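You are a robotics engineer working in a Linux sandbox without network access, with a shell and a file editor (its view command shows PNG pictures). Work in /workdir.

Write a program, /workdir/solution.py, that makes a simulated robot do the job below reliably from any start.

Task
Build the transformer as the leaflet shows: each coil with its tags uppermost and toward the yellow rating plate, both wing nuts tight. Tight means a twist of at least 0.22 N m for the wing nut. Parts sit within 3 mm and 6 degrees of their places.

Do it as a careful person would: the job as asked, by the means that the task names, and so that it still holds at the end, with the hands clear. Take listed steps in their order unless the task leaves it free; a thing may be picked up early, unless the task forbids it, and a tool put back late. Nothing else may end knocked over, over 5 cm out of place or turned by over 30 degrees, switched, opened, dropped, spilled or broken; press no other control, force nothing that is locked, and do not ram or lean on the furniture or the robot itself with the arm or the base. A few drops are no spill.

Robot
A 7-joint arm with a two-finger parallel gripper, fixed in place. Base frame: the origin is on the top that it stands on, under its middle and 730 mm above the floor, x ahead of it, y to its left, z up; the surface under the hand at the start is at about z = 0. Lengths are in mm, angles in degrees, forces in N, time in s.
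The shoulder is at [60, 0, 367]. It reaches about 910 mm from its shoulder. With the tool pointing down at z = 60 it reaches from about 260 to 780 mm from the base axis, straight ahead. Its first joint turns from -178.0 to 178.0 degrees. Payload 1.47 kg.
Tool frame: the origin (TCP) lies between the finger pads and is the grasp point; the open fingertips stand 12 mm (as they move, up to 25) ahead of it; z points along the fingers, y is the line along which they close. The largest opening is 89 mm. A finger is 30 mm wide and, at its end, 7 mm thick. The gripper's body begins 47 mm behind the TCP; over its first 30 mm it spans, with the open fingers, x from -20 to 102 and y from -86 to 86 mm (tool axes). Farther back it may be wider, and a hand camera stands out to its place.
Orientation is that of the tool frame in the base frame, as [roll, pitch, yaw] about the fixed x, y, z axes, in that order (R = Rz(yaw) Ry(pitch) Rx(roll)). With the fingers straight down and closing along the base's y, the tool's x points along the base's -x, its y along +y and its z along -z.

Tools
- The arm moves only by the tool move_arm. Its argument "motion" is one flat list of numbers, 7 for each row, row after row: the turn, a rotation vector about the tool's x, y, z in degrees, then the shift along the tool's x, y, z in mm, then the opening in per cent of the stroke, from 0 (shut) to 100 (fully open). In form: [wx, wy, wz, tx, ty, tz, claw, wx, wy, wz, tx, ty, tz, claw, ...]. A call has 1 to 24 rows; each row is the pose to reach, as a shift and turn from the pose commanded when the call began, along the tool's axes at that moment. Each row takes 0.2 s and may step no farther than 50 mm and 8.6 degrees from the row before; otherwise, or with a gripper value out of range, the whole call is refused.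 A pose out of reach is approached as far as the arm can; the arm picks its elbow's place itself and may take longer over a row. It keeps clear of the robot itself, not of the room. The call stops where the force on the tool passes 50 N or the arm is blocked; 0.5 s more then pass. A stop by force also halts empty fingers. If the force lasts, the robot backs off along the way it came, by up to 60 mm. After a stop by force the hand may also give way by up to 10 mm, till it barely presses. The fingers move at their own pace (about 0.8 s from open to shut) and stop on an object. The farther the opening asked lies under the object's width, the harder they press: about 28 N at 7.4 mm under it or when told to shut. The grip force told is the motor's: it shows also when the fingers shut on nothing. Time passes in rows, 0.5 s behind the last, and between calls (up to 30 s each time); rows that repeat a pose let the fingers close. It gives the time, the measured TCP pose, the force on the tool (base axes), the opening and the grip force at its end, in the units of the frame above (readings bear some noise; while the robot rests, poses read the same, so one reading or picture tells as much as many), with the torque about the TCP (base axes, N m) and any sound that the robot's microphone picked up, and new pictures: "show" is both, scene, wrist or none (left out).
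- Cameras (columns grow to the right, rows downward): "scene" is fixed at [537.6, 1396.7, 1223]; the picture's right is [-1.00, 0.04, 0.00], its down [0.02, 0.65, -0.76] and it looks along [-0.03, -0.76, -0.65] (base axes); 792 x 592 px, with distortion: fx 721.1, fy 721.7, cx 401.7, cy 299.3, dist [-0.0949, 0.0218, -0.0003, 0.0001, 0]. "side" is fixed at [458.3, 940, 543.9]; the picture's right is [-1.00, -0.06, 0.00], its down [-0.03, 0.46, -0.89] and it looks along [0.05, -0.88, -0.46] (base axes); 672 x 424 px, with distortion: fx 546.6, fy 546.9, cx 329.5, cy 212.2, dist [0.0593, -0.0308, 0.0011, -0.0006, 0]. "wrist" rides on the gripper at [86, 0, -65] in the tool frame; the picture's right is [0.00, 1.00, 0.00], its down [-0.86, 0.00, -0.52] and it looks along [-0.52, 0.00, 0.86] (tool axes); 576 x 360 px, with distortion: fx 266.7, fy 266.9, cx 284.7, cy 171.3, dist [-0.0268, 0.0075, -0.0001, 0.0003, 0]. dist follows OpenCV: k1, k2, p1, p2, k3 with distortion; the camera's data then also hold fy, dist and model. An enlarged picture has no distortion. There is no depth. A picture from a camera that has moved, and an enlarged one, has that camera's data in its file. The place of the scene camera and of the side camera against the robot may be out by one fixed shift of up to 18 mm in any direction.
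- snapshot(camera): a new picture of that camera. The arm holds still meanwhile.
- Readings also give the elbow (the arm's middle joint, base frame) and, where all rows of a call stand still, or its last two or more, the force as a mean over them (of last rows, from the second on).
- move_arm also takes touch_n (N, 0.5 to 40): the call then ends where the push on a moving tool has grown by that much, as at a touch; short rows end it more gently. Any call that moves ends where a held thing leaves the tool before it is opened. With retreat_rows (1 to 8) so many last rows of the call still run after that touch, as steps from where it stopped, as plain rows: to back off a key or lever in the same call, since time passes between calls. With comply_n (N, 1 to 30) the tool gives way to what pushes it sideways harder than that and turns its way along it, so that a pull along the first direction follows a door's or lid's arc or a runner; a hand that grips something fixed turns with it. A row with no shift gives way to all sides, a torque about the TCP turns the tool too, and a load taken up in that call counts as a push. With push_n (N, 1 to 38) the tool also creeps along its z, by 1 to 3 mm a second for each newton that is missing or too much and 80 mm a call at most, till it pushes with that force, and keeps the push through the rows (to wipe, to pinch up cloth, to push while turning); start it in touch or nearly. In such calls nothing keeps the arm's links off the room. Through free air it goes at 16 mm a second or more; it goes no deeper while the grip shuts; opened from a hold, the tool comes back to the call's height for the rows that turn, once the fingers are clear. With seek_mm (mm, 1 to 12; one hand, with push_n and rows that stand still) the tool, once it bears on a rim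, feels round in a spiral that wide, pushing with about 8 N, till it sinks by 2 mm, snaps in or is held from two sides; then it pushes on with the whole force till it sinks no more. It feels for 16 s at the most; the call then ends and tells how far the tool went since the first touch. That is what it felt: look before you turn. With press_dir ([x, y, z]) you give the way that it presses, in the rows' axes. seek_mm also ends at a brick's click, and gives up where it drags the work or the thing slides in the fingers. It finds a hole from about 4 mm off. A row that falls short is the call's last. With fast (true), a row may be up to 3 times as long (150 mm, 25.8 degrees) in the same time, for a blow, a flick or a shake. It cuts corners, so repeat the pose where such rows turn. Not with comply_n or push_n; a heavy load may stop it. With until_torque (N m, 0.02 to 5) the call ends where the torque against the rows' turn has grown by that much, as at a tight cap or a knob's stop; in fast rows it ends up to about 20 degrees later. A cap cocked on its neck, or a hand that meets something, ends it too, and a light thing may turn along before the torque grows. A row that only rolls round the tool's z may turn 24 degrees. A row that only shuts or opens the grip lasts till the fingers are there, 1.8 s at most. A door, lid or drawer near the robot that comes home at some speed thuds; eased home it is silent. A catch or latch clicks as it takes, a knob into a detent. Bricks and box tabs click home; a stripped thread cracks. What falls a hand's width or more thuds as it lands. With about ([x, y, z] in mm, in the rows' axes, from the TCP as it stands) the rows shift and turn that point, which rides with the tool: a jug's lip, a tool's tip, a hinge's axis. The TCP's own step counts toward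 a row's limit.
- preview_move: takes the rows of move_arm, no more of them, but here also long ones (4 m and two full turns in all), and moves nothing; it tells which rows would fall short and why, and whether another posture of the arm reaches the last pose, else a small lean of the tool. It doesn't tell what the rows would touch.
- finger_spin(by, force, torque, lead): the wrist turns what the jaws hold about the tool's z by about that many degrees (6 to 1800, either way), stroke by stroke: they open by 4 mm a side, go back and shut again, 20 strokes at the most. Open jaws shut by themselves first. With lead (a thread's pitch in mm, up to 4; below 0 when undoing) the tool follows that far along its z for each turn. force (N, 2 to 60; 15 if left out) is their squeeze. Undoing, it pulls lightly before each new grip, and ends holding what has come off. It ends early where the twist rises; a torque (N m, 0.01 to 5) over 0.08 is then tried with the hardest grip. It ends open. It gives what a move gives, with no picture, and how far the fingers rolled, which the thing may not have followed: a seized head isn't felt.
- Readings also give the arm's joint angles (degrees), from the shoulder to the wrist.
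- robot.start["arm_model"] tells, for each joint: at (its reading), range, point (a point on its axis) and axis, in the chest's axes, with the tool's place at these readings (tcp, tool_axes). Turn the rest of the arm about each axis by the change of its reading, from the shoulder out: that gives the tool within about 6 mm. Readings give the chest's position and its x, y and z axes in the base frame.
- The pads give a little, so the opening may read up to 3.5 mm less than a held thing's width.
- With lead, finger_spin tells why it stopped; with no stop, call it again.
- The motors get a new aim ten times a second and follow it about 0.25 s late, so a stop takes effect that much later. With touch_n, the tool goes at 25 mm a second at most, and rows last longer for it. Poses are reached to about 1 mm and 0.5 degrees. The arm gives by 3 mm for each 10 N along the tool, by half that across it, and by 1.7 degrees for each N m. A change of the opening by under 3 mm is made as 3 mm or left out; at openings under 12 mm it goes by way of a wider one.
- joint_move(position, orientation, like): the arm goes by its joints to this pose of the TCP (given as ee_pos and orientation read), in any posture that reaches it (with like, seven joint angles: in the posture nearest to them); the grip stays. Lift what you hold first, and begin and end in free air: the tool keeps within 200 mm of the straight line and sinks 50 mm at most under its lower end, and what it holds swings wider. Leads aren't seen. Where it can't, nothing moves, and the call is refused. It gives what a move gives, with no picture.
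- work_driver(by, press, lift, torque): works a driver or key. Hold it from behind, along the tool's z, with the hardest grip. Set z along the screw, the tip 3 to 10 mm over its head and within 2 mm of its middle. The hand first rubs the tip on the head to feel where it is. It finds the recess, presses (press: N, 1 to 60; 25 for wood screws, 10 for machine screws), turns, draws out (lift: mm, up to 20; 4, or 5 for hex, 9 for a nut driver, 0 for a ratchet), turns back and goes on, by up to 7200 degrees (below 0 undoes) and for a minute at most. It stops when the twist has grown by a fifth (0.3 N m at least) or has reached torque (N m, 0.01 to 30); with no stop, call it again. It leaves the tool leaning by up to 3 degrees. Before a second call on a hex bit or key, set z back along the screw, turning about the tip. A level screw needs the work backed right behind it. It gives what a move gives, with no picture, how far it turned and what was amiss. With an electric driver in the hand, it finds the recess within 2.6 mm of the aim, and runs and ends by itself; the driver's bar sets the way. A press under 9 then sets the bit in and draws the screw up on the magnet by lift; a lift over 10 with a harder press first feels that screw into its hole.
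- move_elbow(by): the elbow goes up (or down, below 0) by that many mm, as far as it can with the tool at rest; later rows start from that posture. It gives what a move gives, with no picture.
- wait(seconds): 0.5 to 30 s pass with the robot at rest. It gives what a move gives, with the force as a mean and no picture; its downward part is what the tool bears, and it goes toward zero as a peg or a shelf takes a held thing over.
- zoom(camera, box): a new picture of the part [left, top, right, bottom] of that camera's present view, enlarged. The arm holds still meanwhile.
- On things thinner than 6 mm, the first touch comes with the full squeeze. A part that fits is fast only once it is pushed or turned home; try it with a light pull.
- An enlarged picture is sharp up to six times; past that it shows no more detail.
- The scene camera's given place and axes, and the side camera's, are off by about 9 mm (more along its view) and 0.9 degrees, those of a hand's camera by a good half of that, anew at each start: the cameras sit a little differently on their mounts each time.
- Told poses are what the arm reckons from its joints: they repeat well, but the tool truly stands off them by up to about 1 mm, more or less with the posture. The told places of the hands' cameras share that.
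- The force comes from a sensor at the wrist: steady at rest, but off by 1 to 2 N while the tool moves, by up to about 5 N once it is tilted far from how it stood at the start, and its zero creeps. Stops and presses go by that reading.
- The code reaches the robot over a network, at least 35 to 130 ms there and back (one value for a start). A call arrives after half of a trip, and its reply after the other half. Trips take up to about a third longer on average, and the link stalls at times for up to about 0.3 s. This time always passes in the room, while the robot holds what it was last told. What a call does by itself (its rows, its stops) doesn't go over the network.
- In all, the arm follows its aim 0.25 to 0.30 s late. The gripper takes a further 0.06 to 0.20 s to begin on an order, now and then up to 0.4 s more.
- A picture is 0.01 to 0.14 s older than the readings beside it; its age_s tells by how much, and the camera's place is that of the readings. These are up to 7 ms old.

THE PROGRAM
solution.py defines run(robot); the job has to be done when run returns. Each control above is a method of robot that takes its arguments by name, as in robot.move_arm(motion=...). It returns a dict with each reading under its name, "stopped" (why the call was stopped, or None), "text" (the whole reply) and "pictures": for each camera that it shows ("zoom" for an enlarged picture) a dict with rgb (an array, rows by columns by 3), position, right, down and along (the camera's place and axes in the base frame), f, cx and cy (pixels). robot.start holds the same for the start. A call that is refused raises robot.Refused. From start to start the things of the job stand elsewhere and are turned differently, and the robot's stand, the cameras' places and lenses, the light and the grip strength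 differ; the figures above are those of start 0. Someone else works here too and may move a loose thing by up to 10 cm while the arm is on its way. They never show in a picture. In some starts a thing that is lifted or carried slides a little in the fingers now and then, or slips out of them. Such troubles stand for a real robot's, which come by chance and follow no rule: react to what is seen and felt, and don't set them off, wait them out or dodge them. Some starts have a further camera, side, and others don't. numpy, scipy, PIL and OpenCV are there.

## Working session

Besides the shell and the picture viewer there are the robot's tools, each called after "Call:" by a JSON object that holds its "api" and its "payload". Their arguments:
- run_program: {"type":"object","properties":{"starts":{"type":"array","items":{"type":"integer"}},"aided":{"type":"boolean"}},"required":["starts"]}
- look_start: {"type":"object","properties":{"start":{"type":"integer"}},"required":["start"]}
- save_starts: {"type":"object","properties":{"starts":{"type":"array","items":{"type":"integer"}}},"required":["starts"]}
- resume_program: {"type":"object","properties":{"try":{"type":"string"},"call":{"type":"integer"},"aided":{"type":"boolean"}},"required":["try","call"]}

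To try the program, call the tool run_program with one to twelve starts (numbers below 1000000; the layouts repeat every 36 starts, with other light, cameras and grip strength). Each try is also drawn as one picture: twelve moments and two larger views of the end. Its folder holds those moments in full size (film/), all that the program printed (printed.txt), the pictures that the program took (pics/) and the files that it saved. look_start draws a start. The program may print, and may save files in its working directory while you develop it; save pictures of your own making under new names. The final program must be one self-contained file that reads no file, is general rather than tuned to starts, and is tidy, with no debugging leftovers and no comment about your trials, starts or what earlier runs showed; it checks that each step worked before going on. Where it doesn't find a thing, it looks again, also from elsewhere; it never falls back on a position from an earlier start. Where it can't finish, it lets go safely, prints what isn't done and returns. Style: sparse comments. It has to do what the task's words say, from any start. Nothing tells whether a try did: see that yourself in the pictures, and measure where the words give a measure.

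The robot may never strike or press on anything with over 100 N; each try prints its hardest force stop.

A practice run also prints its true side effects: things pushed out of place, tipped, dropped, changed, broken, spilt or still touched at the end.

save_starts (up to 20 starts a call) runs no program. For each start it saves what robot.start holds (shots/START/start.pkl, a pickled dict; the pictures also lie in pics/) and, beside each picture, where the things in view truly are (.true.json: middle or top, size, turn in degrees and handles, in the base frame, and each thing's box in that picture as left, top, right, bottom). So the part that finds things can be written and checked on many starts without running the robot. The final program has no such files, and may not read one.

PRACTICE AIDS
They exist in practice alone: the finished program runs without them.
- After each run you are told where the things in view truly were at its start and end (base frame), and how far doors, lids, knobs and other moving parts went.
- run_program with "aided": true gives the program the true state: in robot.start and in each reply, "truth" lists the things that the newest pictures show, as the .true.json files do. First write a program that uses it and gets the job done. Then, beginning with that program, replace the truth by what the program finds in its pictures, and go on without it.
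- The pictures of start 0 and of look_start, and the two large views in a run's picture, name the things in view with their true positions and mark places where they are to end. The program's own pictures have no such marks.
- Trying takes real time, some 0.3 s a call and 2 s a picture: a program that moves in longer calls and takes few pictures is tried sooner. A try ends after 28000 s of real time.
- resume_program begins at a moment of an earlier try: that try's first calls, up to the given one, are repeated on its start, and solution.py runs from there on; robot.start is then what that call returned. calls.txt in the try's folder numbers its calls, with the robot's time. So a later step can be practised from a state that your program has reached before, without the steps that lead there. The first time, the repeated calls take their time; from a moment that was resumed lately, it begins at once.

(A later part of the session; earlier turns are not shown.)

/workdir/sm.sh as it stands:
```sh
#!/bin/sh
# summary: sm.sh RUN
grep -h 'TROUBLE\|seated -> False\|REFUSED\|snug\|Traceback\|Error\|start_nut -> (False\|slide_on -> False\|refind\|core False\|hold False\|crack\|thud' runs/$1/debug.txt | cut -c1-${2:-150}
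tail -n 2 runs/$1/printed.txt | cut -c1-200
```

Call:
{"api": "run_program", "payload": {"starts": [89,87,92,98,70,80,100,74]}}

```text
start 89: the program ran to its end; ended at 973 s after 627 calls; force stops 0; side effects: none; picture: runs/029_start89/film.png
truly, at the start (base frame, mm): fibre collar middle [240.0, 415.0, 19.0], turned -90.0 degrees; fibre collar middle [240.0, 495.0, 19.0], turned -90.0 degrees; yellow coil middle [279.0, 587.0, 24.0], turned 88.0 degrees; green coil middle [182.0, 628.0, 20.0], turned 73.0 degrees; fibre collar middle [214.0, 86.0, 19.0], turned -89.0 degrees; fibre collar middle [216.0, 6.0, 19.0], turned -89.0 degrees; yellow coil middle [343.0, 83.0, 24.0], turned -54.0 degrees; green coil middle [374.0, -9.0, 21.0], turned 84.0 degrees; laminated yoke middle [296.0, 680.0, 12.0], turned 35.0 degrees; clamp strap middle [303.0, -82.0, 20.0], turned 1.0 degrees; wing nut middle [163.0, 526.0, 7.0], turned -96.0 degrees; wing nut middle [297.0, -142.0, 7.0], turned 16.0 degrees; transformer leaflet middle [540.0, 343.0, 133.0], turned -95.0 degrees; transformer core middle [280.0, 250.0, 70.0], turned -90.0 degrees; yoke board middle [261.0, 2.0, 10.0], turned -89.0 degrees
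truly, at the end (base frame, mm): fibre collar middle [280.0, 214.0, 39.0], turned -90.0 degrees; fibre collar middle [280.0, 286.0, 39.0], turned 0.0 degrees; yellow coil middle [275.0, 214.0, 57.0], turned -88.0 degrees; green coil middle [274.0, 214.0, 90.0], turned -89.0 degrees; fibre collar middle [280.0, 286.0, 75.0], turned 0.0 degrees; fibre collar middle [280.0, 214.0, 75.0], turned 1.0 degrees; yellow coil middle [275.0, 286.0, 57.0], turned -90.0 degrees; green coil middle [275.0, 286.0, 90.0], turned -91.0 degrees; laminated yoke middle [280.0, 250.0, 117.0], turned -90.0 degrees; clamp strap middle [280.0, 250.0, 131.0], turned 90.0 degrees; wing nut middle [280.0, 286.0, 144.0], turned 145.0 degrees; wing nut middle [280.0, 214.0, 144.0], turned -68.0 degrees; transformer core middle [280.0, 250.0, 70.0], turned -90.0 degrees; yoke board middle [261.0, 2.0, 10.0], turned -89.0 degrees; transformer leaflet middle [540.0, 343.0, 133.0], turned -95.0 degrees; coil board middle [285.0, 500.0, 10.0], turned -90.0 degrees
explored t=90 pics=45 things=12 boards=2 leaflet=True
TROUBLE approach no way to the part
t=973 real=1631 cpu=169 calls=619

start 87: the program ran to its end; ended at 839 s after 529 calls; force stops 0; side effects: none; picture: runs/029_start87/film.png
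truly, at the start (base frame, mm): fibre collar middle [472.0, 198.0, 19.0], turned -136.0 degrees; fibre collar middle [529.0, 254.0, 19.0], turned -136.0 degrees; yellow coil middle [647.0, 303.0, 24.0], turned -28.0 degrees; green coil middle [419.0, 263.0, 18.0], turned -173.0 degrees; fibre collar middle [230.0, -39.0, 19.0], turned -135.0 degrees; fibre collar middle [173.0, -95.0, 19.0], turned -135.0 degrees; yellow coil middle [292.0, -109.0, 24.0], turned 136.0 degrees; green coil middle [342.0, -177.0, 17.0], turned 128.0 degrees; laminated yoke middle [562.0, 408.0, 12.0], turned -164.0 degrees; clamp strap middle [170.0, -219.0, 20.0], turned -45.0 degrees; wing nut middle [612.0, 357.0, 17.0], turned -157.0 degrees; wing nut middle [118.0, -267.0, 8.0], turned -4.0 degrees; transformer leaflet middle [587.0, -134.0, 133.0], turned -135.0 degrees; yoke board middle [202.0, -131.0, 10.0], turned -135.0 degrees; transformer core middle [375.0, 49.0, 70.0], turned -135.0 degrees
truly, at the end (base frame, mm): fibre collar middle [349.0, 24.0, 39.0], turned -137.0 degrees; fibre collar middle [400.0, 75.0, 39.0], turned -45.0 degrees; yellow coil middle [397.0, 79.0, 57.0], turned -136.0 degrees; green coil middle [396.0, 79.0, 90.0], turned -136.0 degrees; fibre collar middle [400.0, 75.0, 75.0], turned -46.0 degrees; fibre collar middle [349.0, 24.0, 75.0], turned -46.0 degrees; yellow coil middle [345.0, 28.0, 57.0], turned -135.0 degrees; green coil middle [346.0, 28.0, 90.0], turned -135.0 degrees; laminated yoke middle [375.0, 50.0, 117.0], turned -135.0 degrees; clamp strap middle [375.0, 50.0, 131.0], turned 45.0 degrees; wing nut middle [400.0, 75.0, 144.0], turned 89.0 degrees; wing nut middle [349.0, 24.0, 144.0], turned 94.0 degrees; transformer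 core middle [375.0, 50.0, 70.0], turned -135.0 degrees; transformer leaflet middle [587.0, -134.0, 133.0], turned -135.0 degrees; yoke board middle [202.0, -131.0, 10.0], turned -135.0 degrees; coil board middle [564.0, 225.0, 10.0], turned -136.0 degrees
explored t=94 pics=47 things=12 boards=2 leaflet=True
TROUBLE advance the part is not seen on its seat
t=839 real=1447 cpu=139 calls=529

start 92: the program ran to its end; ended at 925 s after 567 calls; force stops 0; side effects: none; picture: runs/029_start92/film.png
truly, at the start (base frame, mm): fibre collar middle [459.0, 123.0, 19.0], turned -144.0 degrees; fibre collar middle [524.0, 170.0, 19.0], turned -144.0 degrees; yellow coil middle [686.0, 106.0, 24.0], turned -42.0 degrees; green coil middle [615.0, 35.0, 19.0], turned 64.0 degrees; fibre collar middle [194.0, -145.0, 19.0], turned -135.0 degrees; fibre collar middle [138.0, -201.0, 19.0], turned -135.0 degrees; yellow coil middle [265.0, -215.0, 24.0], turned -135.0 degrees; green coil middle [1.0, -313.0, 12.0], turned 115.0 degrees; laminated yoke middle [652.0, 177.0, 21.0], turned 47.0 degrees; clamp strap middle [134.0, -325.0, 20.0], turned -45.0 degrees; wing nut middle [451.0, 178.0, 17.0], turned 45.0 degrees; wing nut middle [258.0, -311.0, 8.0], turned -93.0 degrees; transformer leaflet middle [489.0, -306.0, 133.0], turned -132.0 degrees; transformer core middle [339.0, -57.0, 70.0], turned -135.0 degrees; yoke board middle [166.0, -237.0, 10.0], turned -135.0 degrees
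truly, at the end (base frame, mm): fibre collar middle [314.0, -82.0, 39.0], turned 135.0 degrees; fibre collar middle [365.0, -31.0, 39.0], turned -45.0 degrees; yellow coil middle [361.0, -27.0, 57.0], turned -135.0 degrees; green coil middle [310.0, -78.0, 90.0], turned -135.0 degrees; fibre collar middle [365.0, -31.0, 75.0], turned -45.0 degrees; fibre collar middle [314.0, -82.0, 75.0], turned -135.0 degrees; yellow coil middle [310.0, -78.0, 57.0], turned -135.0 degrees; green coil middle [360.0, -27.0, 90.0], turned -135.0 degrees; laminated yoke middle [340.0, -56.0, 117.0], turned -135.0 degrees; clamp strap middle [340.0, -56.0, 131.0], turned -135.0 degrees; wing nut middle [365.0, -31.0, 144.0], turned 73.0 degrees; wing nut middle [314.0, -82.0, 144.0], turned 64.0 degrees; transformer core middle [339.0, -56.0, 70.0], turned -135.0 degrees; transformer leaflet middle [489.0, -306.0, 133.0], turned -132.0 degrees; yoke board middle [166.0, -237.0, 10.0], turned -135.0 degrees; coil board middle [554.0, 137.0, 10.0], turned -144.0 degrees
explored t=80 pics=41 things=12 boards=2 leaflet=True
t=925 real=1594 cpu=141 calls=567

start 98: the program ran to its end; ended at 883 s after 529 calls; force stops 0; side effects: none; picture: runs/029_start98/film.png
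truly, at the start (base frame, mm): fibre collar middle [392.0, 53.0, 19.0], turned -135.0 degrees; fibre collar middle [449.0, 110.0, 19.0], turned -135.0 degrees; yellow coil middle [500.0, -51.0, 24.0], turned 143.0 degrees; green coil middle [617.0, 38.0, 18.0], turned 94.0 degrees; fibre collar middle [159.0, -188.0, 19.0], turned -135.0 degrees; fibre collar middle [103.0, -244.0, 19.0], turned -135.0 degrees; yellow coil middle [230.0, -258.0, 24.0], turned -135.0 degrees; green coil middle [223.0, -366.0, 18.0], turned 114.0 degrees; laminated yoke middle [400.0, 181.0, 12.0], turned 47.0 degrees; clamp strap middle [100.0, -368.0, 20.0], turned -45.0 degrees; wing nut middle [484.0, 265.0, 8.0], turned 15.0 degrees; wing nut middle [55.0, -434.0, 8.0], turned -65.0 degrees; transformer leaflet middle [519.0, -289.0, 133.0], turned -136.0 degrees; transformer core middle [304.0, -92.0, 70.0], turned -135.0 degrees; coil board middle [484.0, 81.0, 10.0], turned -135.0 degrees
truly, at the end (base frame, mm): fibre collar middle [278.0, -117.0, 39.0], turned -135.0 degrees; fibre collar middle [329.0, -66.0, 75.0], turned 134.0 degrees; yellow coil middle [325.0, -62.0, 57.0], turned -135.0 degrees; green coil middle [275.0, -113.0, 90.0], turned -135.0 degrees; fibre collar middle [278.0, -117.0, 75.0], turned -45.0 degrees; fibre collar middle [329.0, -66.0, 39.0], turned -45.0 degrees; yellow coil middle [274.0, -113.0, 57.0], turned -135.0 degrees; green coil middle [325.0, -62.0, 90.0], turned -136.0 degrees; laminated yoke middle [304.0, -91.0, 117.0], turned -135.0 degrees; clamp strap middle [304.0, -91.0, 131.0], turned -135.0 degrees; wing nut middle [329.0, -66.0, 144.0], turned -114.0 degrees; wing nut middle [278.0, -117.0, 144.0], turned 61.0 degrees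; transformer core middle [304.0, -92.0, 70.0], turned -135.0 degrees; yoke board middle [131.0, -280.0, 10.0], turned -135.0 degrees; transformer leaflet middle [519.0, -289.0, 133.0], turned -136.0 degrees; coil board middle [484.0, 81.0, 10.0], turned -135.0 degrees
explored t=81 pics=41 things=12 boards=2 leaflet=True
TROUBLE take something is in the way of the fingers
t=883 real=1515 cpu=148 calls=529

start 70: the program ran to its end; ended at 875 s after 543 calls; force stops 0; side effects: none; picture: runs/029_start70/film.png
truly, at the start (base frame, mm): fibre collar middle [498.0, 159.0, 19.0], turned -135.0 degrees; fibre collar middle [555.0, 216.0, 19.0], turned -135.0 degrees; yellow coil middle [582.0, 68.0, 24.0], turned -48.0 degrees; green coil middle [591.0, 367.0, 18.0], turned 67.0 degrees; fibre collar middle [265.0, -74.0, 19.0], turned -135.0 degrees; fibre collar middle [209.0, -131.0, 19.0], turned -135.0 degrees; yellow coil middle [382.0, -189.0, 23.0], turned -171.0 degrees; green coil middle [279.0, -201.0, 21.0], turned -135.0 degrees; laminated yoke middle [707.0, 191.0, 21.0], turned 156.0 degrees; clamp strap middle [205.0, -255.0, 20.0], turned -45.0 degrees; wing nut middle [601.0, 252.0, 17.0], turned 58.0 degrees; wing nut middle [138.0, -300.0, 8.0], turned -33.0 degrees; coil board middle [590.0, 187.0, 10.0], turned -135.0 degrees; transformer core middle [410.0, 14.0, 70.0], turned -135.0 degrees
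truly, at the end (base frame, mm): fibre collar middle [435.0, 40.0, 39.0], turned -45.0 degrees; fibre collar middle [384.0, -11.0, 39.0], turned -135.0 degrees; yellow coil middle [431.0, 44.0, 57.0], turned -135.0 degrees; green coil middle [380.0, -7.0, 90.0], turned -135.0 degrees; fibre collar middle [435.0, 40.0, 75.0], turned 135.0 degrees; fibre collar middle [384.0, -11.0, 75.0], turned -135.0 degrees; yellow coil middle [381.0, -8.0, 57.0], turned -135.0 degrees; green coil middle [432.0, 44.0, 90.0], turned -135.0 degrees; laminated yoke middle [410.0, 15.0, 117.0], turned 45.0 degrees; clamp strap middle [410.0, 15.0, 131.0], turned -135.0 degrees; wing nut middle [385.0, -11.0, 144.0], turned 63.0 degrees; wing nut middle [436.0, 40.0, 144.0], turned -111.0 degrees; transformer core middle [410.0, 14.0, 70.0], turned -135.0 degrees; yoke board middle [237.0, -166.0, 10.0], turned -135.0 degrees; transformer leaflet middle [552.0, -250.0, 133.0], turned -139.0 degrees; coil board middle [590.0, 187.0, 10.0], turned -135.0 degrees
explored t=78 pics=43 things=12 boards=2 leaflet=True
TROUBLE advance the part is not seen on its seat
t=875 real=1447 cpu=145 calls=543

start 80: the program ran to its end; ended at 1005 s after 622 calls; force stops 0; side effects: none; picture: runs/029_start80/film.png
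truly, at the start (base frame, mm): fibre collar middle [463.0, 195.0, 19.0], turned -135.0 degrees; fibre collar middle [520.0, 251.0, 19.0], turned -135.0 degrees; yellow coil middle [672.0, 154.0, 20.0], turned -53.0 degrees; green coil middle [646.0, 239.0, 21.0], turned -133.0 degrees; fibre collar middle [230.0, -39.0, 19.0], turned -135.0 degrees; fibre collar middle [173.0, -95.0, 19.0], turned -135.0 degrees; yellow coil middle [300.0, -109.0, 24.0], turned -135.0 degrees; green coil middle [278.0, -197.0, 21.0], turned -56.0 degrees; laminated yoke middle [729.0, 297.0, 12.0], turned 136.0 degrees; clamp strap middle [170.0, -219.0, 20.0], turned -45.0 degrees; wing nut middle [441.0, 253.0, 17.0], turned 169.0 degrees; wing nut middle [137.0, -285.0, 8.0], turned -51.0 degrees; transformer leaflet middle [498.0, -239.0, 133.0], turned -134.0 degrees; yoke board middle [202.0, -131.0, 10.0], turned -135.0 degrees; transformer core middle [375.0, 50.0, 70.0], turned -135.0 degrees
truly, at the end (base frame, mm): fibre collar middle [349.0, 24.0, 39.0], turned -135.0 degrees; fibre collar middle [400.0, 75.0, 39.0], turned -45.0 degrees; yellow coil middle [346.0, 28.0, 57.0], turned -135.0 degrees; green coil middle [346.0, 28.0, 90.0], turned -136.0 degrees; fibre collar middle [400.0, 75.0, 75.0], turned -46.0 degrees; fibre collar middle [349.0, 24.0, 75.0], turned -46.0 degrees; yellow coil middle [397.0, 79.0, 57.0], turned -135.0 degrees; green coil middle [397.0, 79.0, 90.0], turned -135.0 degrees; laminated yoke middle [375.0, 49.0, 117.0], turned 45.0 degrees; clamp strap middle [375.0, 50.0, 131.0], turned 45.0 degrees; wing nut middle [349.0, 24.0, 144.0], turned -100.0 degrees; wing nut middle [400.0, 75.0, 144.0], turned 95.0 degrees; transformer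 core middle [375.0, 50.0, 70.0], turned -135.0 degrees; yoke board middle [202.0, -131.0, 10.0], turned -135.0 degrees; transformer leaflet middle [498.0, -239.0, 133.0], turned -134.0 degrees; coil board middle [555.0, 223.0, 10.0], turned -135.0 degrees
explored t=81 pics=43 things=12 boards=2 leaflet=True
TROUBLE approach the part is not where it was
TROUBLE put_on the part slipped out
TROUBLE take the part slipped out
t=1005 real=1792 cpu=165 calls=622

start 100: the program ran to its end; ended at 864 s after 560 calls; force stops 0; side effects: none; picture: runs/029_start100/film.png
truly, at the start (base frame, mm): fibre collar middle [240.0, 15.0, 19.0], turned -90.0 degrees; fibre collar middle [240.0, 95.0, 19.0], turned -90.0 degrees; yellow coil middle [340.0, 15.0, 24.0], turned -90.0 degrees; green coil middle [265.0, 240.0, 19.0], turned 34.0 degrees; fibre collar middle [240.0, -315.0, 19.0], turned -90.0 degrees; fibre collar middle [240.0, -395.0, 19.0], turned -90.0 degrees; yellow coil middle [339.0, -315.0, 24.0], turned -90.0 degrees; green coil middle [339.0, -395.0, 21.0], turned -90.0 degrees; laminated yoke middle [378.0, 273.0, 17.0], turned 100.0 degrees; clamp strap middle [325.0, -485.0, 20.0], turned 0.0 degrees; wing nut middle [171.0, 154.0, 10.0], turned 98.0 degrees; wing nut middle [296.0, -572.0, 8.0], turned -81.0 degrees; yoke board middle [285.0, -400.0, 10.0], turned -90.0 degrees; transformer core middle [280.0, -150.0, 70.0], turned -90.0 degrees
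truly, at the end (base frame, mm): fibre collar middle [280.0, -114.0, 75.0], turned 179.0 degrees; fibre collar middle [280.0, -186.0, 75.0], turned -90.0 degrees; yellow coil middle [275.0, -186.0, 57.0], turned -90.0 degrees; green coil middle [275.0, -186.0, 90.0], turned -91.0 degrees; fibre collar middle [280.0, -186.0, 39.0], turned -89.0 degrees; fibre collar middle [280.0, -114.0, 39.0], turned 179.0 degrees; yellow coil middle [275.0, -114.0, 57.0], turned -91.0 degrees; green coil middle [275.0, -114.0, 90.0], turned -91.0 degrees; laminated yoke middle [280.0, -150.0, 117.0], turned 90.0 degrees; clamp strap middle [280.0, -150.0, 131.0], turned -90.0 degrees; wing nut middle [280.0, -186.0, 144.0], turned -123.0 degrees; wing nut middle [280.0, -114.0, 144.0], turned 94.0 degrees; transformer core middle [280.0, -150.0, 70.0], turned -90.0 degrees; transformer leaflet middle [546.0, -233.0, 133.0], turned -89.0 degrees; yoke board middle [285.0, -400.0, 10.0], turned -90.0 degrees; coil board middle [285.0, 100.0, 10.0], turned -90.0 degrees
explored t=106 pics=56 things=12 boards=2 leaflet=True
TROUBLE advance the part is not seen on its seat
t=864 real=1525 cpu=151 calls=560

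start 74: the program ran to its end; ended at 919 s after 552 calls; force stops 0; side effects: none; picture: runs/029_start74/film.png
truly, at the start (base frame, mm): fibre collar middle [392.0, 53.0, 19.0], turned -135.0 degrees; fibre collar middle [449.0, 110.0, 19.0], turned -135.0 degrees; yellow coil middle [572.0, -18.0, 20.0], turned 97.0 degrees; green coil middle [567.0, 200.0, 19.0], turned -29.0 degrees; fibre collar middle [159.0, -180.0, 19.0], turned -135.0 degrees; fibre collar middle [103.0, -237.0, 19.0], turned -135.0 degrees; yellow coil middle [278.0, -301.0, 21.0], turned -127.0 degrees; green coil middle [173.0, -307.0, 21.0], turned -135.0 degrees; laminated yoke middle [643.0, 97.0, 21.0], turned 25.0 degrees; clamp strap middle [99.0, -361.0, 20.0], turned -45.0 degrees; wing nut middle [487.0, 139.0, 17.0], turned 122.0 degrees; wing nut middle [98.0, -446.0, 8.0], turned 150.0 degrees; transformer leaflet middle [463.0, -345.0, 133.0], turned -136.0 degrees; transformer core middle [304.0, -92.0, 70.0], turned -135.0 degrees; coil board middle [484.0, 81.0, 10.0], turned -135.0 degrees
truly, at the end (base frame, mm): fibre collar middle [330.0, -66.0, 39.0], turned -45.0 degrees; fibre collar middle [279.0, -117.0, 39.0], turned -135.0 degrees; yellow coil middle [325.0, -62.0, 57.0], turned -135.0 degrees; green coil middle [274.0, -113.0, 90.0], turned -134.0 degrees; fibre collar middle [330.0, -66.0, 75.0], turned -45.0 degrees; fibre collar middle [278.0, -117.0, 75.0], turned -45.0 degrees; yellow coil middle [275.0, -113.0, 57.0], turned -135.0 degrees; green coil middle [326.0, -62.0, 90.0], turned -136.0 degrees; laminated yoke middle [304.0, -91.0, 117.0], turned 45.0 degrees; clamp strap middle [304.0, -91.0, 131.0],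 turned 45.0 degrees; wing nut middle [329.0, -66.0, 144.0], turned -113.0 degrees; wing nut middle [278.0, -117.0, 144.0], turned 69.0 degrees; transformer core middle [304.0, -92.0, 70.0], turned -135.0 degrees; yoke board middle [131.0, -272.0, 10.0], turned -135.0 degrees; transformer leaflet middle [463.0, -345.0, 133.0], turned -136.0 degrees; coil board middle [484.0, 81.0, 10.0], turned -135.0 degrees
explored t=102 pics=41 things=12 boards=2 leaflet=True
TROUBLE take the part has moved
TROUBLE approach the part is not where it was
t=919 real=1561 cpu=152 calls=551
```

```bash
cd /workdir && ls && wc -l src/*.py && cat build.sh && ./sm.sh 029 | head -80
```

```text
armv.py
base.py
base2.py
build.sh
dev.py
dev_collect.py
dev_tail.py
ed.py
explib.py
explib2.py
fake.py
grip.py
kin.py
lg.sh
lib.py
meas.py
meas2.py
meas3.py
mont.py
mounts.pkl
pics
resume.py
room.py
runs
shapes0.py
shots
show.py
sm.sh
solution.py
src
src_bak_ctx4
src_bak_ctx5
src_bak_ctx6
src_bak_ctx7
start0
stats.py
tab.py
tab.txt
v
vis0.py
x_nuts.py
   129 src/a_geom.py
   273 src/b_shapes.py
   276 src/c_vision.py
   134 src/d_kin.py
   165 src/e_arm.py
   171 src/f_kinds.py
   323 src/g_bench.py
   353 src/h_plan.py
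   452 src/i_job.py
  2276 total
#!/bin/sh
cd /workdir
if [ "$1" = final ]; then cat src/*.py > solution.py; else cat src/*.py dev_tail.py $1 > solution.py; fi
python -c "import ast;ast.parse(open('/workdir/solution.py').read())"grep: runs/029/debug.txt: No such file or directory
tail: cannot open 'runs/029/printed.txt' for reading: No such file or directory
```

```bash
cd /workdir && cat src/a_geom.py src/b_shapes.py src/c_vision.py
```

```text
"""Builds the transformer: collars, coils, yoke, strap and wing nuts.

Lengths are in mm, angles in degrees, poses are 4 x 4 matrices in the base frame.
Things are found by fitting their edge models to pictures of the wrist camera.
"""
import copy
import functools
import heapq
import itertools
from dataclasses import dataclass, replace

import cv2
import numpy as np
from numpy.lib.stride_tricks import sliding_window_view
from scipy.spatial import ConvexHull
from scipy.spatial.transform import Rotation

X, Y, Z = np.eye(3)


class Trouble(Exception):
    """A step didn't work, and may be tried again."""


class GiveUp(Exception):
    """The job can't be finished."""


# ---------------------------------------------------------------- geometry

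def rot(axis, degrees):
    """Rotation matrices about the x, y or z axis (0, 1, 2)."""
    a = np.radians(np.asarray(degrees, float))
    i, j = (axis + 1) % 3, (axis + 2) % 3
    R = np.zeros(a.shape + (3, 3))
    R[..., axis, axis] = 1
    R[..., i, i] = R[..., j, j] = np.cos(a)
    R[..., j, i] = np.sin(a)
    R[..., i, j] = -np.sin(a)
    return R


def pose(R=np.eye(3), p=(0, 0, 0)):
    T = np.zeros(np.shape(R)[:-2] + (4, 4))
    T[..., :3, :3], T[..., :3, 3], T[..., 3, 3] = R, p, 1
    return T


def shift(x=0, y=0, z=0):
    return pose(p=(x, y, z))


def turn(axis, degrees):
    return pose(rot(axis, degrees))


def inverse(T):
    return np.linalg.inv(T)


def apply(T, points):
    """Moves points by one pose, or by each pose of a stack."""
    moved = np.asarray(points, float) @ np.swapaxes(T[..., :3, :3], -1, -2)
    return moved + (T[..., None, :3, 3] if np.ndim(points) > 1 else T[..., :3, 3])


def norm(v):
    return np.linalg.norm(v, axis=-1)


def unit(v):
    return np.asarray(v, float) / np.maximum(norm(v), 1e-9)[..., None]


def wrap(degrees):
    return (degrees + 180) % 360 - 180


def heading(v):
    return np.degrees(np.arctan2(v[1], v[0]))


def angle(a, b):
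    return np.degrees(np.arccos(np.clip(unit(a) @ unit(b), -1, 1)))


def rotvec(R):
    return Rotation.from_matrix(R).as_rotvec(degrees=True)


def from_rotvec(v):
    return Rotation.from_rotvec(v, degrees=True).as_matrix()


def swing(a, b):
    """The least rotation that turns direction a to direction b."""
    axis = np.cross(a, b)
    return from_rotvec(angle(a, b) * unit(axis if norm(axis) > 1e-6 else np.roll(a, 1)))


def gap(A, B):
    """Distance and angle between two poses."""
    return norm(A[:3, 3] - B[:3, 3]), norm(rotvec(A[:3, :3].T @ B[:3, :3]))


def corners(lo, hi):
    return np.array(list(itertools.product(*zip(lo, hi))), float)


def beyond(points, frames, halves):
    """Distances from each point to each box."""
    local = np.einsum('bji,abj->abi', frames[:, :3, :3], points[:, None] - frames[:, :3, 3])
    return norm(np.maximum(np.abs(local) - halves, 0))


def overlap(frames, halves, others, other_halves):
    """Whether any box of one set cuts any of the other, by separating axes."""
    i, k = np.nonzero(beyond(frames[:, :3, 3], others, other_halves) < norm(halves)[:, None])
    a, b, T = halves[i], other_halves[k], inverse(frames)[i] @ others[k]
    R, t, size = T[:, :3, :3], T[:, :3, 3], np.abs(T[:, :3, :3]) + 1e-6
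    apart = (np.abs(t) > a + np.einsum('nik,nk->ni', size, b)).any(1)
    apart |= (np.abs(np.einsum('nik,ni->nk', R, t)) > b + np.einsum('nik,ni->nk', size, a)).any(1)
    p, q = [1, 2, 0], [2, 0, 1]
    reach = a[:, p, None] * size[:, q] + a[:, q, None] * size[:, p]
    reach += b[:, None, p] * size[:, :, q] + b[:, None, q] * size[:, :, p]
    apart |= (np.abs(t[:, q, None] * R[:, p] - t[:, p, None] * R[:, q]) > reach).any((1, 2))
    return not apart.all()


# ---------------------------------------------------------------- shapes

class Shape:
    """Convex solids, and sample points on the edges that show in a picture."""

    def __init__(self, step=3.0):
        self.step, self.weight = step, 1
        self.vertices, self.hulls = np.zeros((0, 3)), []
        self.frames, self.halves = np.zeros((0, 4, 4)), np.zeros((0, 3))
        self.points, self.tangents = np.zeros((0, 3)), np.zeros((0, 3))
        self.radii, self.weights = np.zeros(0), np.zeros(0)

    def screen(self, vertices):
        self.hulls.append(np.unique(ConvexHull(vertices).equations.round(4), axis=0).astype(np.float32))

    def solid(self, vertices, frame=np.eye(4)):
        lo, hi = vertices.min(0), vertices.max(0)
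        self.frames = np.r_[self.frames, [frame @ shift(*(lo + hi) / 2)]]
        self.halves = np.r_[self.halves, [(hi - lo) / 2]]
        vertices = apply(frame, vertices)
        self.vertices = np.r_[self.vertices, vertices]
        self.screen(vertices)
        self.middle = (self.vertices.min(0) + self.vertices.max(0)) / 2
        self.radius = norm(self.vertices - self.middle).max()

    def block(self, x, y, z, frame=np.eye(4)):
        self.solid(corners(*zip(x, y, z)), frame)

    def samples(self, points, tangents, radius=0):
        self.points = np.r_[self.points, points]
        self.tangents = np.r_[self.tangents, np.broadcast_to(tangents, points.shape)]
        self.radii = np.r_[self.radii, np.full(len(points), radius)]
        self.weights = np.r_[self.weights, np.full(len(points), self.weight)]

    def line(self, a, b, radius=0):
        a, b = np.array(a, float), np.array(b, float)
        n = int(norm(b - a) / self.step + 0.51)
        self.samples(a + np.outer((np.arange(n) + 0.5) / max(n, 1), b - a), unit(b - a), radius)

    def loop(self, points):
        for a, b in zip(points, np.roll(points, -1, 0)):
            self.line(a, b)

    def rectangle(self, x, y, z):
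        self.loop([(x[0], y[0], z), (x[1], y[0], z), (x[1], y[1], z), (x[0], y[1], z)])

    def circle(self, x, radius, z, n=12):
        rays = rot(2, np.arange(n) * 360 / n) @ X
        self.samples((x, 0, z) + radius * rays, np.cross(Z, rays))

    def prism(self, base, rise):
        base = np.array(base, float)
        self.solid(np.r_[base, base + rise])
        self.loop(base)
        self.loop(base + rise)
        for point in base:
            self.line(point, point + rise)

    def box(self, x, y, z):
        self.prism([(x[i], y[k], z[0]) for i, k in ((0, 0), (1, 0), (1, 1), (0, 1))],
                   Z * (z[1] - z[0]))

    def tube(self, x, radius, z):
        ring = x * X + radius * rot(2, np.arange(0, 360, 30)) @ X
        self.solid(np.r_[ring + z[0] * Z, ring + z[1] * Z])
        for side in (-radius, radius):
            self.line((x, 0, z[0]), (x, 0, z[1]), side)

    def thinned(self, count):
        sparse = copy.copy(self)
        keep = np.unique(np.linspace(0, len(self.points) - 1, count).astype(int))
        for name in ('points', 'tangents', 'radii', 'weights'):
            setattr(sparse, name, getattr(self, name)[keep])
        return sparse

    def outline(self, eyes):
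        """The sample points; those of a tube go to its flanks as each eye sees them."""
        return self.points + self.radii[:, None] * unit(np.cross(Z, eyes[:, None] - self.points))

    def hides(self, eyes, points, inset):
        """Whether a solid, shrunk by the inset, stands between each eye and its points."""
        hidden = np.zeros(points.shape[:-1], bool)
        eyes, points = eyes[:, None].astype(np.float32), points.astype(np.float32)
        for planes in self.hulls:
            start, end = (np.tensordot(planes[:, :3], v, (1, 2)) for v in (points, eyes))
            fall = start - end
            t = (start + planes[:, 3, None, None] + inset) / np.where(fall, fall, 1e-9)
            hidden |= np.where(fall >= 0, t, 0).max(0) < np.where(fall < 0, t, 1).min(0)
        return hidden


def span(half, middle=0):
    return middle - half, middle + half


LEGS = (-36, 36)
WING = ((5.5, 2), (17, 9), (19, 18.5), (12, 21), (5.5, 9.8))
CLAMP_TOP, LEG_TOP, STUD_TOP, BOARD_TOP = 34, 105, 141, 9


@functools.cache
def core_shape():
    s = Shape(4)
    s.box(span(79.4), span(54.6), (0, 7.7))
    s.rectangle(span(36.3), (-51.9, -23.7), 8.1)
    s.block(span(36), span(12.5), (0, CLAMP_TOP + 1))
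    for side, x in zip((-1, 1), LEGS):
        s.box(span(61.5), span(1.95, 14.45 * side), (7.7, CLAMP_TOP))
        s.box(span(12.5, x), span(12.5), (7.7, LEG_TOP - 1.5))
        s.rectangle(span(11, x), span(11), LEG_TOP)
        s.tube(x, 3, (LEG_TOP, STUD_TOP - 1))
        s.circle(x, 2, STUD_TOP, 6)
    return s


def plate_shape():
    s = Shape(2.5)
    s.box(span(23.8), span(23.8), (0, 6))
    s.rectangle(span(14.25), span(14.25), 6)
    return s


def collar_shape():
    s = plate_shape()
    s.hulls.clear()
    section = ((23.8, 0), (23.8, 6), (14.25, 6), (13, 4.75), (13, 1.25), (14.25, 0))
    for R in rot(2, range(0, 360, 90)):
        s.screen(np.array([(x, y, z) for x in span(23.8) for y, z in section]) @ R)
    for half, z in ((13, 4.75), (13, 1.25), (14.25, 0)):
        s.rectangle(span(half), span(half), z)
    return s


def bobbin_shape(height, band):
    s = Shape(2.5)
    s.box(span(25), span(25), (0, 2.2))
    s.box(span(25), span(25), (height - 2.2, height))
    s.box(span(24.3), span(24.3), span(band, height / 2))
    s.block(span(23), span(23), (1, height - 1))
    for z in (0, height):
        s.rectangle(span(13.05), span(13.05), z)
    return s


def coil_shape(height, band):
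    s = bobbin_shape(height, band)
    s.weight = 1.5
    for x in (-19, 19):
        s.box(span(4, x), (-29.1, -25), (height - 4.8, height - 0.3))
        s.box(span(2.8, x), (-36.1, -29.1), (height - 2.7, height - 1.9))
    return s


def bar_shape():
    s = Shape(2.5)
    s.box(span(48.5), span(12.5), (0, 24))
    return s


def yoke_shape():
    s = bar_shape()
    s.weight = 3
    for x, z in itertools.product(LEGS, (0, 24)):
        s.circle(x, 3.45, z)
    return s


@functools.cache
def strap_shape():
    s = Shape(2.5)
    s.block(span(56), span(15), (0, 4.5))
    for side, z in itertools.product((-1, 1), (0, 4.5)):
        s.line((-52, 15 * side, z), (52, 15 * side, z))
        s.line((56 * side, -11, z), (56 * side, 11, z))
    s.weight = 2
    for x, z in itertools.product(LEGS, (0, 4.5)):
        s.circle(x, 3.4, z)
    return s


@functools.cache
def nut_shape():
    s = Shape(1.2)
    s.tube(0, 7.5, (0, 9.6))
    for z in (0, 9.6):
        s.circle(0, 7.5, z, 32)
        s.circle(0, 3.3, z, 16)
    for side in (-1, 1):
        s.prism([(side * x, -1.7, z) for x, z in WING], 3.4 * Y)
    return s


def pinched_nut_shape():
    """What shows of a nut whose wings lie between the pads: the edges that run across them."""
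    s, nut = Shape(0.6), nut_shape()
    s.hulls, s.middle = nut.hulls, nut.middle
    for side, (x, z) in itertools.product((-1, 1), WING):
        s.line((side * x, -1.2, z), (side * x, 1.2, z))
    s.weight = 0.5
    for z in (0, 9.6):
        s.circle(0, 7.5, z, 78)
    s.weights *= 5
    return s


def board_shape(side):
    """A board with its two collar stands and its peg; the one at +x also has the strap's rests."""
    s = Shape(8)
    s.box(span(130), span(110), (0, BOARD_TOP))
    for x in (-85, -5):
        s.block(span(17, side * x), span(17, -45), (0, 15.5))
        s.block(span(10, side * x), span(10, -45), (0, 20))
    s.block(span(2.5, side * 85), span(2.5, -65), (0, 19))
    for y in (19, 61) if side > 0 else ():
        s.block(span(20, 85), span(3.5, y), (0, 17))
    return s


def leaflet_shape():
    s = Shape(10)
    sheet = shift(0, -98, 7.5) @ turn(0, 60)
    s.block(span(210), (0, 300), (-6, 0), sheet)
    s.block(span(210), span(98), (0, 7))
    s.loop(apply(sheet, [(-210, 0, 0), (210, 0, 0), (210, 300, 0), (-210, 300, 0)]))
    return s


def room_shape():
    """The wall and its shelf, in the frame of the core."""
    s = Shape()
    s.block(span(900), (410, 500), (0, 1200))
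    s.block(span(900), (190, 500), (610, 1200))
    return s


def stand_shape():
    """The robot's own stand."""
    s = Shape()
    s.block(span(138), (-125, 220), (60, 102))
    s.block(span(110), span(110), (0, 60))
    for yaw in (0, 45):
        s.block(span(48), span(48), (100, 400), shift(60) @ turn(2, yaw))
    s.block(span(33), span(33), (100, 1200), shift(-100, 180) @ turn(2, 45))
    return s


def fingertip(width):
    """How far the fingertips stand ahead of the TCP at this opening."""
    return np.sqrt(55 ** 2 - (width / 2 - 8.94) ** 2) - 30.04


@functools.cache
def finger_shape(width):
    s = Shape()
    y, z = width / 2, fingertip(width)
    finger = ((15, 0, 7, -40, 0), (8.5, 7, 13, -40, -6), (14, -2, 17, -54, -36),
              (7, 13, 30, -68, -44), (6, 25, 42, -92, -55))
    for (half, inner, outer, back, front), side in itertools.product(finger, (-1, 1)):
        s.block(span(half), (side * (y + inner), side * (y + outer)), (z + back, z + front))
    return s


@functools.cache
def hand_shape(width):
    s = copy.deepcopy(finger_shape(width))
    s.block(span(23), span(52), (-77, -45))
    s.block(span(38), span(57), (-160, -75))
    s.block((-54, -25), span(18), (-128, -77))
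    s.block((68, 111), span(19), (-99, -56))
    s.block((30, 85), span(9), (-128, -73))
    return s


# ---------------------------------------------------------------- vision

DIRECTIONS = 12


class Edges:
    """Gradients of a picture's log colours, at a coarser scale."""

    def __init__(self, rgb, shrink):
        small = cv2.resize(rgb.astype(np.float32), None, fx=1 / shrink, fy=1 / shrink,
                           interpolation=cv2.INTER_AREA)
        small = np.log(cv2.GaussianBlur(small, (0, 0), 0.8) + 20)
        self.x, self.y = cv2.Sobel(small, -1, 1, 0) / 8, cv2.Sobel(small, -1, 0, 1) / 8
        self.size = np.hypot(norm(self.x), norm(self.y))
        self.shrink, self.faint = shrink, max(0.018, 2.5 * float(np.quantile(self.size, 0.4)))

    def cells(self, pixels):
        return (pixels + 0.5) / self.shrink - 0.5

    def strength(self, response):
        """From 0 for none to 1 for a clear edge."""
        square = np.maximum(response, 0) ** 2
        return square / (square + self.faint ** 2)

    def profiles(self, pixels, normals, steps):
        """The response to edges along a line across each pixel."""
        probes = (self.cells(pixels)[:, None] + steps[:, None] * normals[:, None]).astype(np.float32)
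        x, y = (cv2.remap(g, probes, None, cv2.INTER_LINEAR) for g in (self.x, self.y))
        nx, ny = normals.T[:, :, None, None]
        return norm(x * nx + y * ny) - norm(x * ny - y * nx)

    def maps(self):
        """For each direction, how near each cell is to such an edge, from 0 to 100."""
        maps = []
        for a in np.arange(DIRECTIONS) * np.pi / DIRECTIONS:
            c, s = np.float32(np.cos(a)), np.float32(np.sin(a))
            found = self.strength(norm(self.x * c + self.y * s) - 1.5 * norm(self.x * s - self.y * c))
            maps.append(65 * cv2.GaussianBlur(cv2.dilate(found, None), (0, 0), 0.8) + 35 * found)
        return np.array(maps).astype(np.uint8)


@functools.lru_cache(16)
def edges_of(picture, level):
    return Edges(picture.rgb, 2 ** (level / 3))


class Picture:
    """An undistorted picture of the wrist camera."""

    def __init__(self, data, arm):
        self.rgb, self.focal = data['rgb'], data['f']
        self.centre = np.array([data['cx'], data['cy']])
        self.arm, self.tool, self.joints = arm, arm.tool, arm.joints
        self.covers = [(finger_shape(round(arm.width) + 3 * (arm.load is not None)), arm.tool)]

    @property
    def camera(self):
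        return self.tool @ self.arm.mount

    def project(self, points):
        seen = apply(inverse(self.camera), points)
        return self.centre + self.focal * seen[..., :2] / np.maximum(seen[..., 2:], 1)

    def rays(self, pixels):
        flat = (pixels - self.centre) / self.focal
        return np.concatenate([flat, np.ones_like(flat[..., :1])], -1) @ self.camera[:3, :3].T

    def locate(self, pixels, height):
        """Where the pixels' rays meet level planes."""
        eye, rays = self.camera[:3, 3], self.rays(pixels)
        return eye + rays * ((height - eye[2]) / np.minimum(rays[..., 2], -0.05))[..., None]

    def grain(self, point):
        """The size of a pixel at a point."""
        return max(apply(inverse(self.camera), point)[2], 40) / self.focal

    def inside(self, pixels):
        return ((pixels > 3) & (pixels < np.array(self.rgb.shape[1::-1]) - 4)).all(-1)

    def edges(self, grain, point):
        """The edges at a scale whose cells are about this large at a point."""
        return edges_of(self, max(round(3 * np.log2(grain / self.grain(point))), 0))

    def uncovered(self, points, others=(), margin=1):
        """Which points lie in the picture, and behind neither the fingers nor the others."""
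        flat, eye = points.reshape(-1, 3), self.camera[:3, 3]
        shown, rays = self.inside(self.project(flat)), unit(flat - eye)
        for shape, T in (*self.covers, *others):
            middle = apply(T, shape.middle) - eye
            near = shown & (middle @ middle - (rays @ middle) ** 2 < (shape.radius + margin) ** 2)
            if near.any():
                back = inverse(T)
                shown[near] = ~shape.hides(apply(back, eye)[None], apply(back, flat[near])[None], -margin)[0]
        return shown.reshape(points.shape[:-1])

    def tint(self, points):
        """Logs of red over green and of blue over green at the points that are in view."""
        pixels = self.project(points[self.uncovered(points)]).round().astype(int)
        colours = np.log(self.rgb[pixels[:, 1], pixels[:, 0]] + 5.0)
        return (colours[:, ::2] - colours[:, 1:2]).T

    def outline(self, shape, poses):
        """A shape's edge points at each pose, their pixels and normals, and which face the eye."""
        eyes = apply(inverse(poses), self.camera[:3, 3])
        local = shape.outline(eyes)
        points = apply(poses, local)
        pixels = self.project(points)
        along = unit(self.project(apply(poses, local + 0.1 * shape.tangents)) - pixels)
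        slant = np.abs((unit(local - eyes[:, None]) * shape.tangents).sum(-1))
        shown = (slant < 0.97) & ~shape.hides(eyes, local, 0.2)
        return points, pixels, along[..., ::-1] * (-1, 1), shown

    def visible(self, shape, T, others):
        points, pixels, normals, shown = (v[0] for v in self.outline(shape, T[None]))
        shown &= self.uncovered(points, others)
        return points[shown], pixels[shown], normals[shown], shape.weights[shown]

    def measure(self, shape, T, reach, others=()):
        """Finds the nearest edge for each model point.

        Gives the points, the normals of the planes through the eye and those edges, and
        the edges' strengths.
        """
        points, pixels, normals, _ = self.visible(shape, T, others)
        if not len(points):
            return points, points, np.zeros(0)
        edges = self.edges(max(reach / 7, 0.2), points.mean(0))
        limit = max(reach / self.grain(points.mean(0)) / edges.shrink, 2)
        steps = np.arange(-int(limit) - 1, int(limit) + 2)
        response = edges.profiles(pixels, normals, steps)
        before, here, after = response[:, :-2], response[:, 1:-1], response[:, 2:]
        peaks = (here > before) & (here >= after)
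        offsets = steps[1:-1] + peaks * (before - after) / np.minimum(before - 2 * here + after, -1e-9) / 2
        strengths = peaks * edges.strength(here) * np.exp(-2 * (offsets / limit) ** 2)
        best = np.arange(len(points)), strengths.argmax(1)
        pixels = pixels + edges.shrink * offsets[best][:, None] * normals
        planes = np.cross(self.rays(pixels), self.rays(pixels + normals[:, ::-1] * (-1, 1)))
        return points, unit(planes), strengths[best]

    def evidence(self, shape, T, others=()):
        """The length of a pose's edges that the picture bears out, and their length in view."""
        points, pixels, normals, worth = self.visible(shape, T, others)
        if not len(points):
            return np.zeros(2)
        grain, edges = self.grain(points.mean(0)), self.edges(0.15 + shape.step / 8, points.mean(0))
        response = edges.profiles(pixels, normals, np.arange(-6, 7))
        here = response[:, 5:8].max(1)
        found = edges.strength(here) * np.clip(here / np.maximum(response[:, 3:10].max(1), 1e-6), 0, 1) ** 2
        apart = pixels[:, None] - pixels
        across = np.abs((apart * normals).sum(-1)) / edges.shrink
        twins = np.maximum(1 - norm(apart) * grain / shape.step, 0) * (across < 2) * (normals @ normals.T) ** 4
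        lengths = worth * shape.step / twins.sum(1)
        return np.array([found @ lengths, lengths.sum()])

    def sweep(self, shape, poses, reach, grain, others=()):
        """Slides the outline of each pose over the picture; gives the best places and scores."""
        middles = apply(poses, shape.middle)
        edges = self.edges(grain, middles.mean(0))
        m = int(reach / self.grain(middles.mean(0)) / edges.shrink) + 1
        maps = np.pad(edges.maps, ((0, 0), (m, m + 1), (m, m + 1)))
        windows = sliding_window_view(maps, (2 * m + 1, 2 * m + 1), axis=(1, 2))
        points, pixels, normals, shown = self.outline(shape.thinned(240), poses)
        places, which = np.unique((points[shown] // 4).astype(np.int64) @ (1, 1 << 12, 1 << 24),
                                  return_index=True, return_inverse=True)[1:]
        shown[shown] = self.uncovered(points[shown][places], others)[which]
        shown &= self.inside(pixels)
        bins = np.round(heading(np.moveaxis(normals, -1, 0)) * DIRECTIONS / 180).astype(int) % DIRECTIONS
        cells = edges.cells(pixels).round().astype(int)
        scores, slides = np.zeros(len(poses)), np.zeros((len(poses), 2))
        for i, use in enumerate(shown):
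            sums = windows[bins[i, use], cells[i, use, 1], cells[i, use, 0]].sum(0, np.uint16)
            scores[i] = sums.max() / 100 / (use.sum() + 15)
            slides[i] = np.unravel_index(sums.argmax(), sums.shape)[::-1]
        moved = poses.copy()
        pixels = self.project(middles) + (slides - m) * edges.shrink
        moved[:, :3, 3] += self.locate(pixels, middles[:, 2]) - middles
        return moved, scores

    def peaks(self, values, apart, count):
        """The pixels where a map of the picture is highest, best first."""
        rows, columns = np.nonzero((values == cv2.dilate(values, np.ones((apart, apart)))) & (values > 0))
        return np.c_[columns, rows][np.argsort(-values[rows, columns])[:count]].astype(float)

    def yellow_spots(self):
        red, green, blue = np.log(cv2.GaussianBlur(self.rgb.astype(np.float32), (0, 0), 3) + 15).transpose(2, 0, 1)
        return self.locate(self.peaks(green - blue - 1.5 * np.abs(red - green) - 0.1, 25, 8), 8)

    def busy_spots(self, known):
        """Places where edges run in several directions, and no known thing hides the bench."""
        height, width = self.rgb.shape[:2]
        grid = np.stack(np.meshgrid(np.arange(1.5, width, 4), np.arange(1.5, height, 4)), -1)
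        free = self.uncovered(self.locate(grid, BOARD_TOP + 6), known, 4).astype(np.float32)
        free = cv2.resize(cv2.erode(free, None), None, fx=4, fy=4)[:height, :width]
        edges = self.edges(0.01, self.locate(self.centre, 0))
        weight = free * edges.strength(edges.size / 1.5) / (edges.size + 1e-6) ** 2
        xx, xy, yy = (cv2.GaussianBlur((a * b).sum(-1) * weight, (0, 0), 6)
                      for a, b in itertools.combinations_with_replacement((edges.x, edges.y), 2))
        lesser = (xx + yy - np.hypot(xx - yy, 2 * xy)) / 2
        return self.locate(self.peaks(lesser - 0.025, 21, 40), BOARD_TOP + 6)


def nudged(T, about, change):
    """A pose turned about a point by change[:3] (radians), then shifted by change[3:6]."""
    return shift(*(about + change[3:6])) @ pose(from_rotvec(np.degrees(change[:3]))) @ shift(*-about) @ T


def weights(picture, point, strengths, misses, reach):
    grain = picture.grain(point)
    return strengths / (0.4 + grain) ** 2 / (1 + (misses / (0.3 * reach + grain / 2)) ** 2)


def fit(shape, T, pictures, slack, others=(), reaches=(4, 3, 2, 1.5, 1, 1), axes=np.eye(3)):
    """Refines a pose; the slack tells how far it may turn and shift along the axes.

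    Gives the pose as each picture has it, for they differ a little with the arm's posture.
    """
    first, count = T, len(pictures)
    drift = [min(0.03 + 0.03 * norm((p.joints - pictures[-1].joints)[:6]),
                 0.4 + 0.004 * norm(p.camera[:3, 3] - T[:3, 3])) for p in pictures]
    stiffness = np.diag(np.r_[np.radians(slack[:3]), slack[3:], np.repeat(drift, 3)] ** -2.0)
    for part in (np.s_[:3, :3], np.s_[3:6, 3:6]):
        stiffness[part] = axes @ stiffness[part] @ axes.T
    offsets = np.zeros((count, 3))
    for reach in reaches:
        middle = apply(T, shape.middle)
        strayed = np.r_[np.radians(rotvec(T[:3, :3] @ first[:3, :3].T)),
                        middle - apply(first, shape.middle), offsets.ravel()]
        normal, pull = stiffness.copy(), -stiffness @ strayed
        for k, picture in enumerate(pictures):
            points, planes, strengths = picture.measure(shape, shift(*offsets[k]) @ T, reach, others)
            misses = ((points - picture.camera[:3, 3]) * planes).sum(1)
            J = np.c_[np.cross(points - middle, planes), planes, np.kron(np.eye(count)[k], planes)]
            weighted = J.T * weights(picture, middle, strengths, misses, reach)
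            normal += weighted @ J
            pull -= weighted @ misses
        change = np.linalg.solve(normal, pull)
        T, offsets = nudged(T, middle, change), offsets + change[6:].reshape(-1, 3)
    return np.array([shift(*offset) @ T for offset in offsets])


def judge(shape, T, picture, others=()):
    """A pose's merit (edges borne out against edges missed), and the share that is borne out."""
    found, length = picture.evidence(shape, T, others)
    return np.array([found - 0.4 * length, found / (length + 20)])


def calibrate(arm, shape, pictures, poses):
    """Finds how the camera sits on the hand from views of a thing that stands level on the bench.

    The poses are the thing's as each picture alone has it; gives its true pose.
    """
    T = shift(*np.mean(poses, 0)[:2, 3]) @ turn(2, heading(poses[-1][:3, 0]))
    slack = np.r_[np.radians((0.1, 0.1, 9)), 99, 99, 0.2, np.radians((0.6, 0.6, 0.5)), 6, 6, 6]
    stiffness, told = slack ** -2.0, arm.mount
    for reach in (2, 3, 2, 2, 1.5, 1.5, 1, 1, 1):
        off = inverse(told) @ arm.mount
        strayed = np.r_[np.radians(rotvec(swing(Z, T[:3, 2]))), 0, 0, T[2, 3],
                        np.radians(rotvec(off[:3, :3])), off[:3, 3]]
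        normal, pull = np.diag(stiffness), -stiffness * strayed
        for picture, seen in zip(pictures, poses):
            points, planes, strengths = picture.measure(shape, seen, reach)
            R, eye = picture.camera[:3, :3], picture.camera[:3, 3]
            trust = weights(picture, T[:3, 3], strengths, ((points - eye) * planes).sum(1), reach)
            points = apply(T @ inverse(seen), points)
            J = np.c_[np.cross(points - T[:3, 3], planes), planes,
                      -np.cross(points - eye, planes) @ R, -planes @ R]
            normal += (J.T * trust) @ J
            pull -= (J.T * trust) @ ((points - eye) * planes).sum(1)
        change = np.linalg.solve(normal, pull)
        T = nudged(T, T[:3, 3], change[:6])
        arm.mount = arm.mount @ nudged(np.eye(4), np.zeros(3), change[6:])
        poses = [T] * len(pictures)
    return T
```

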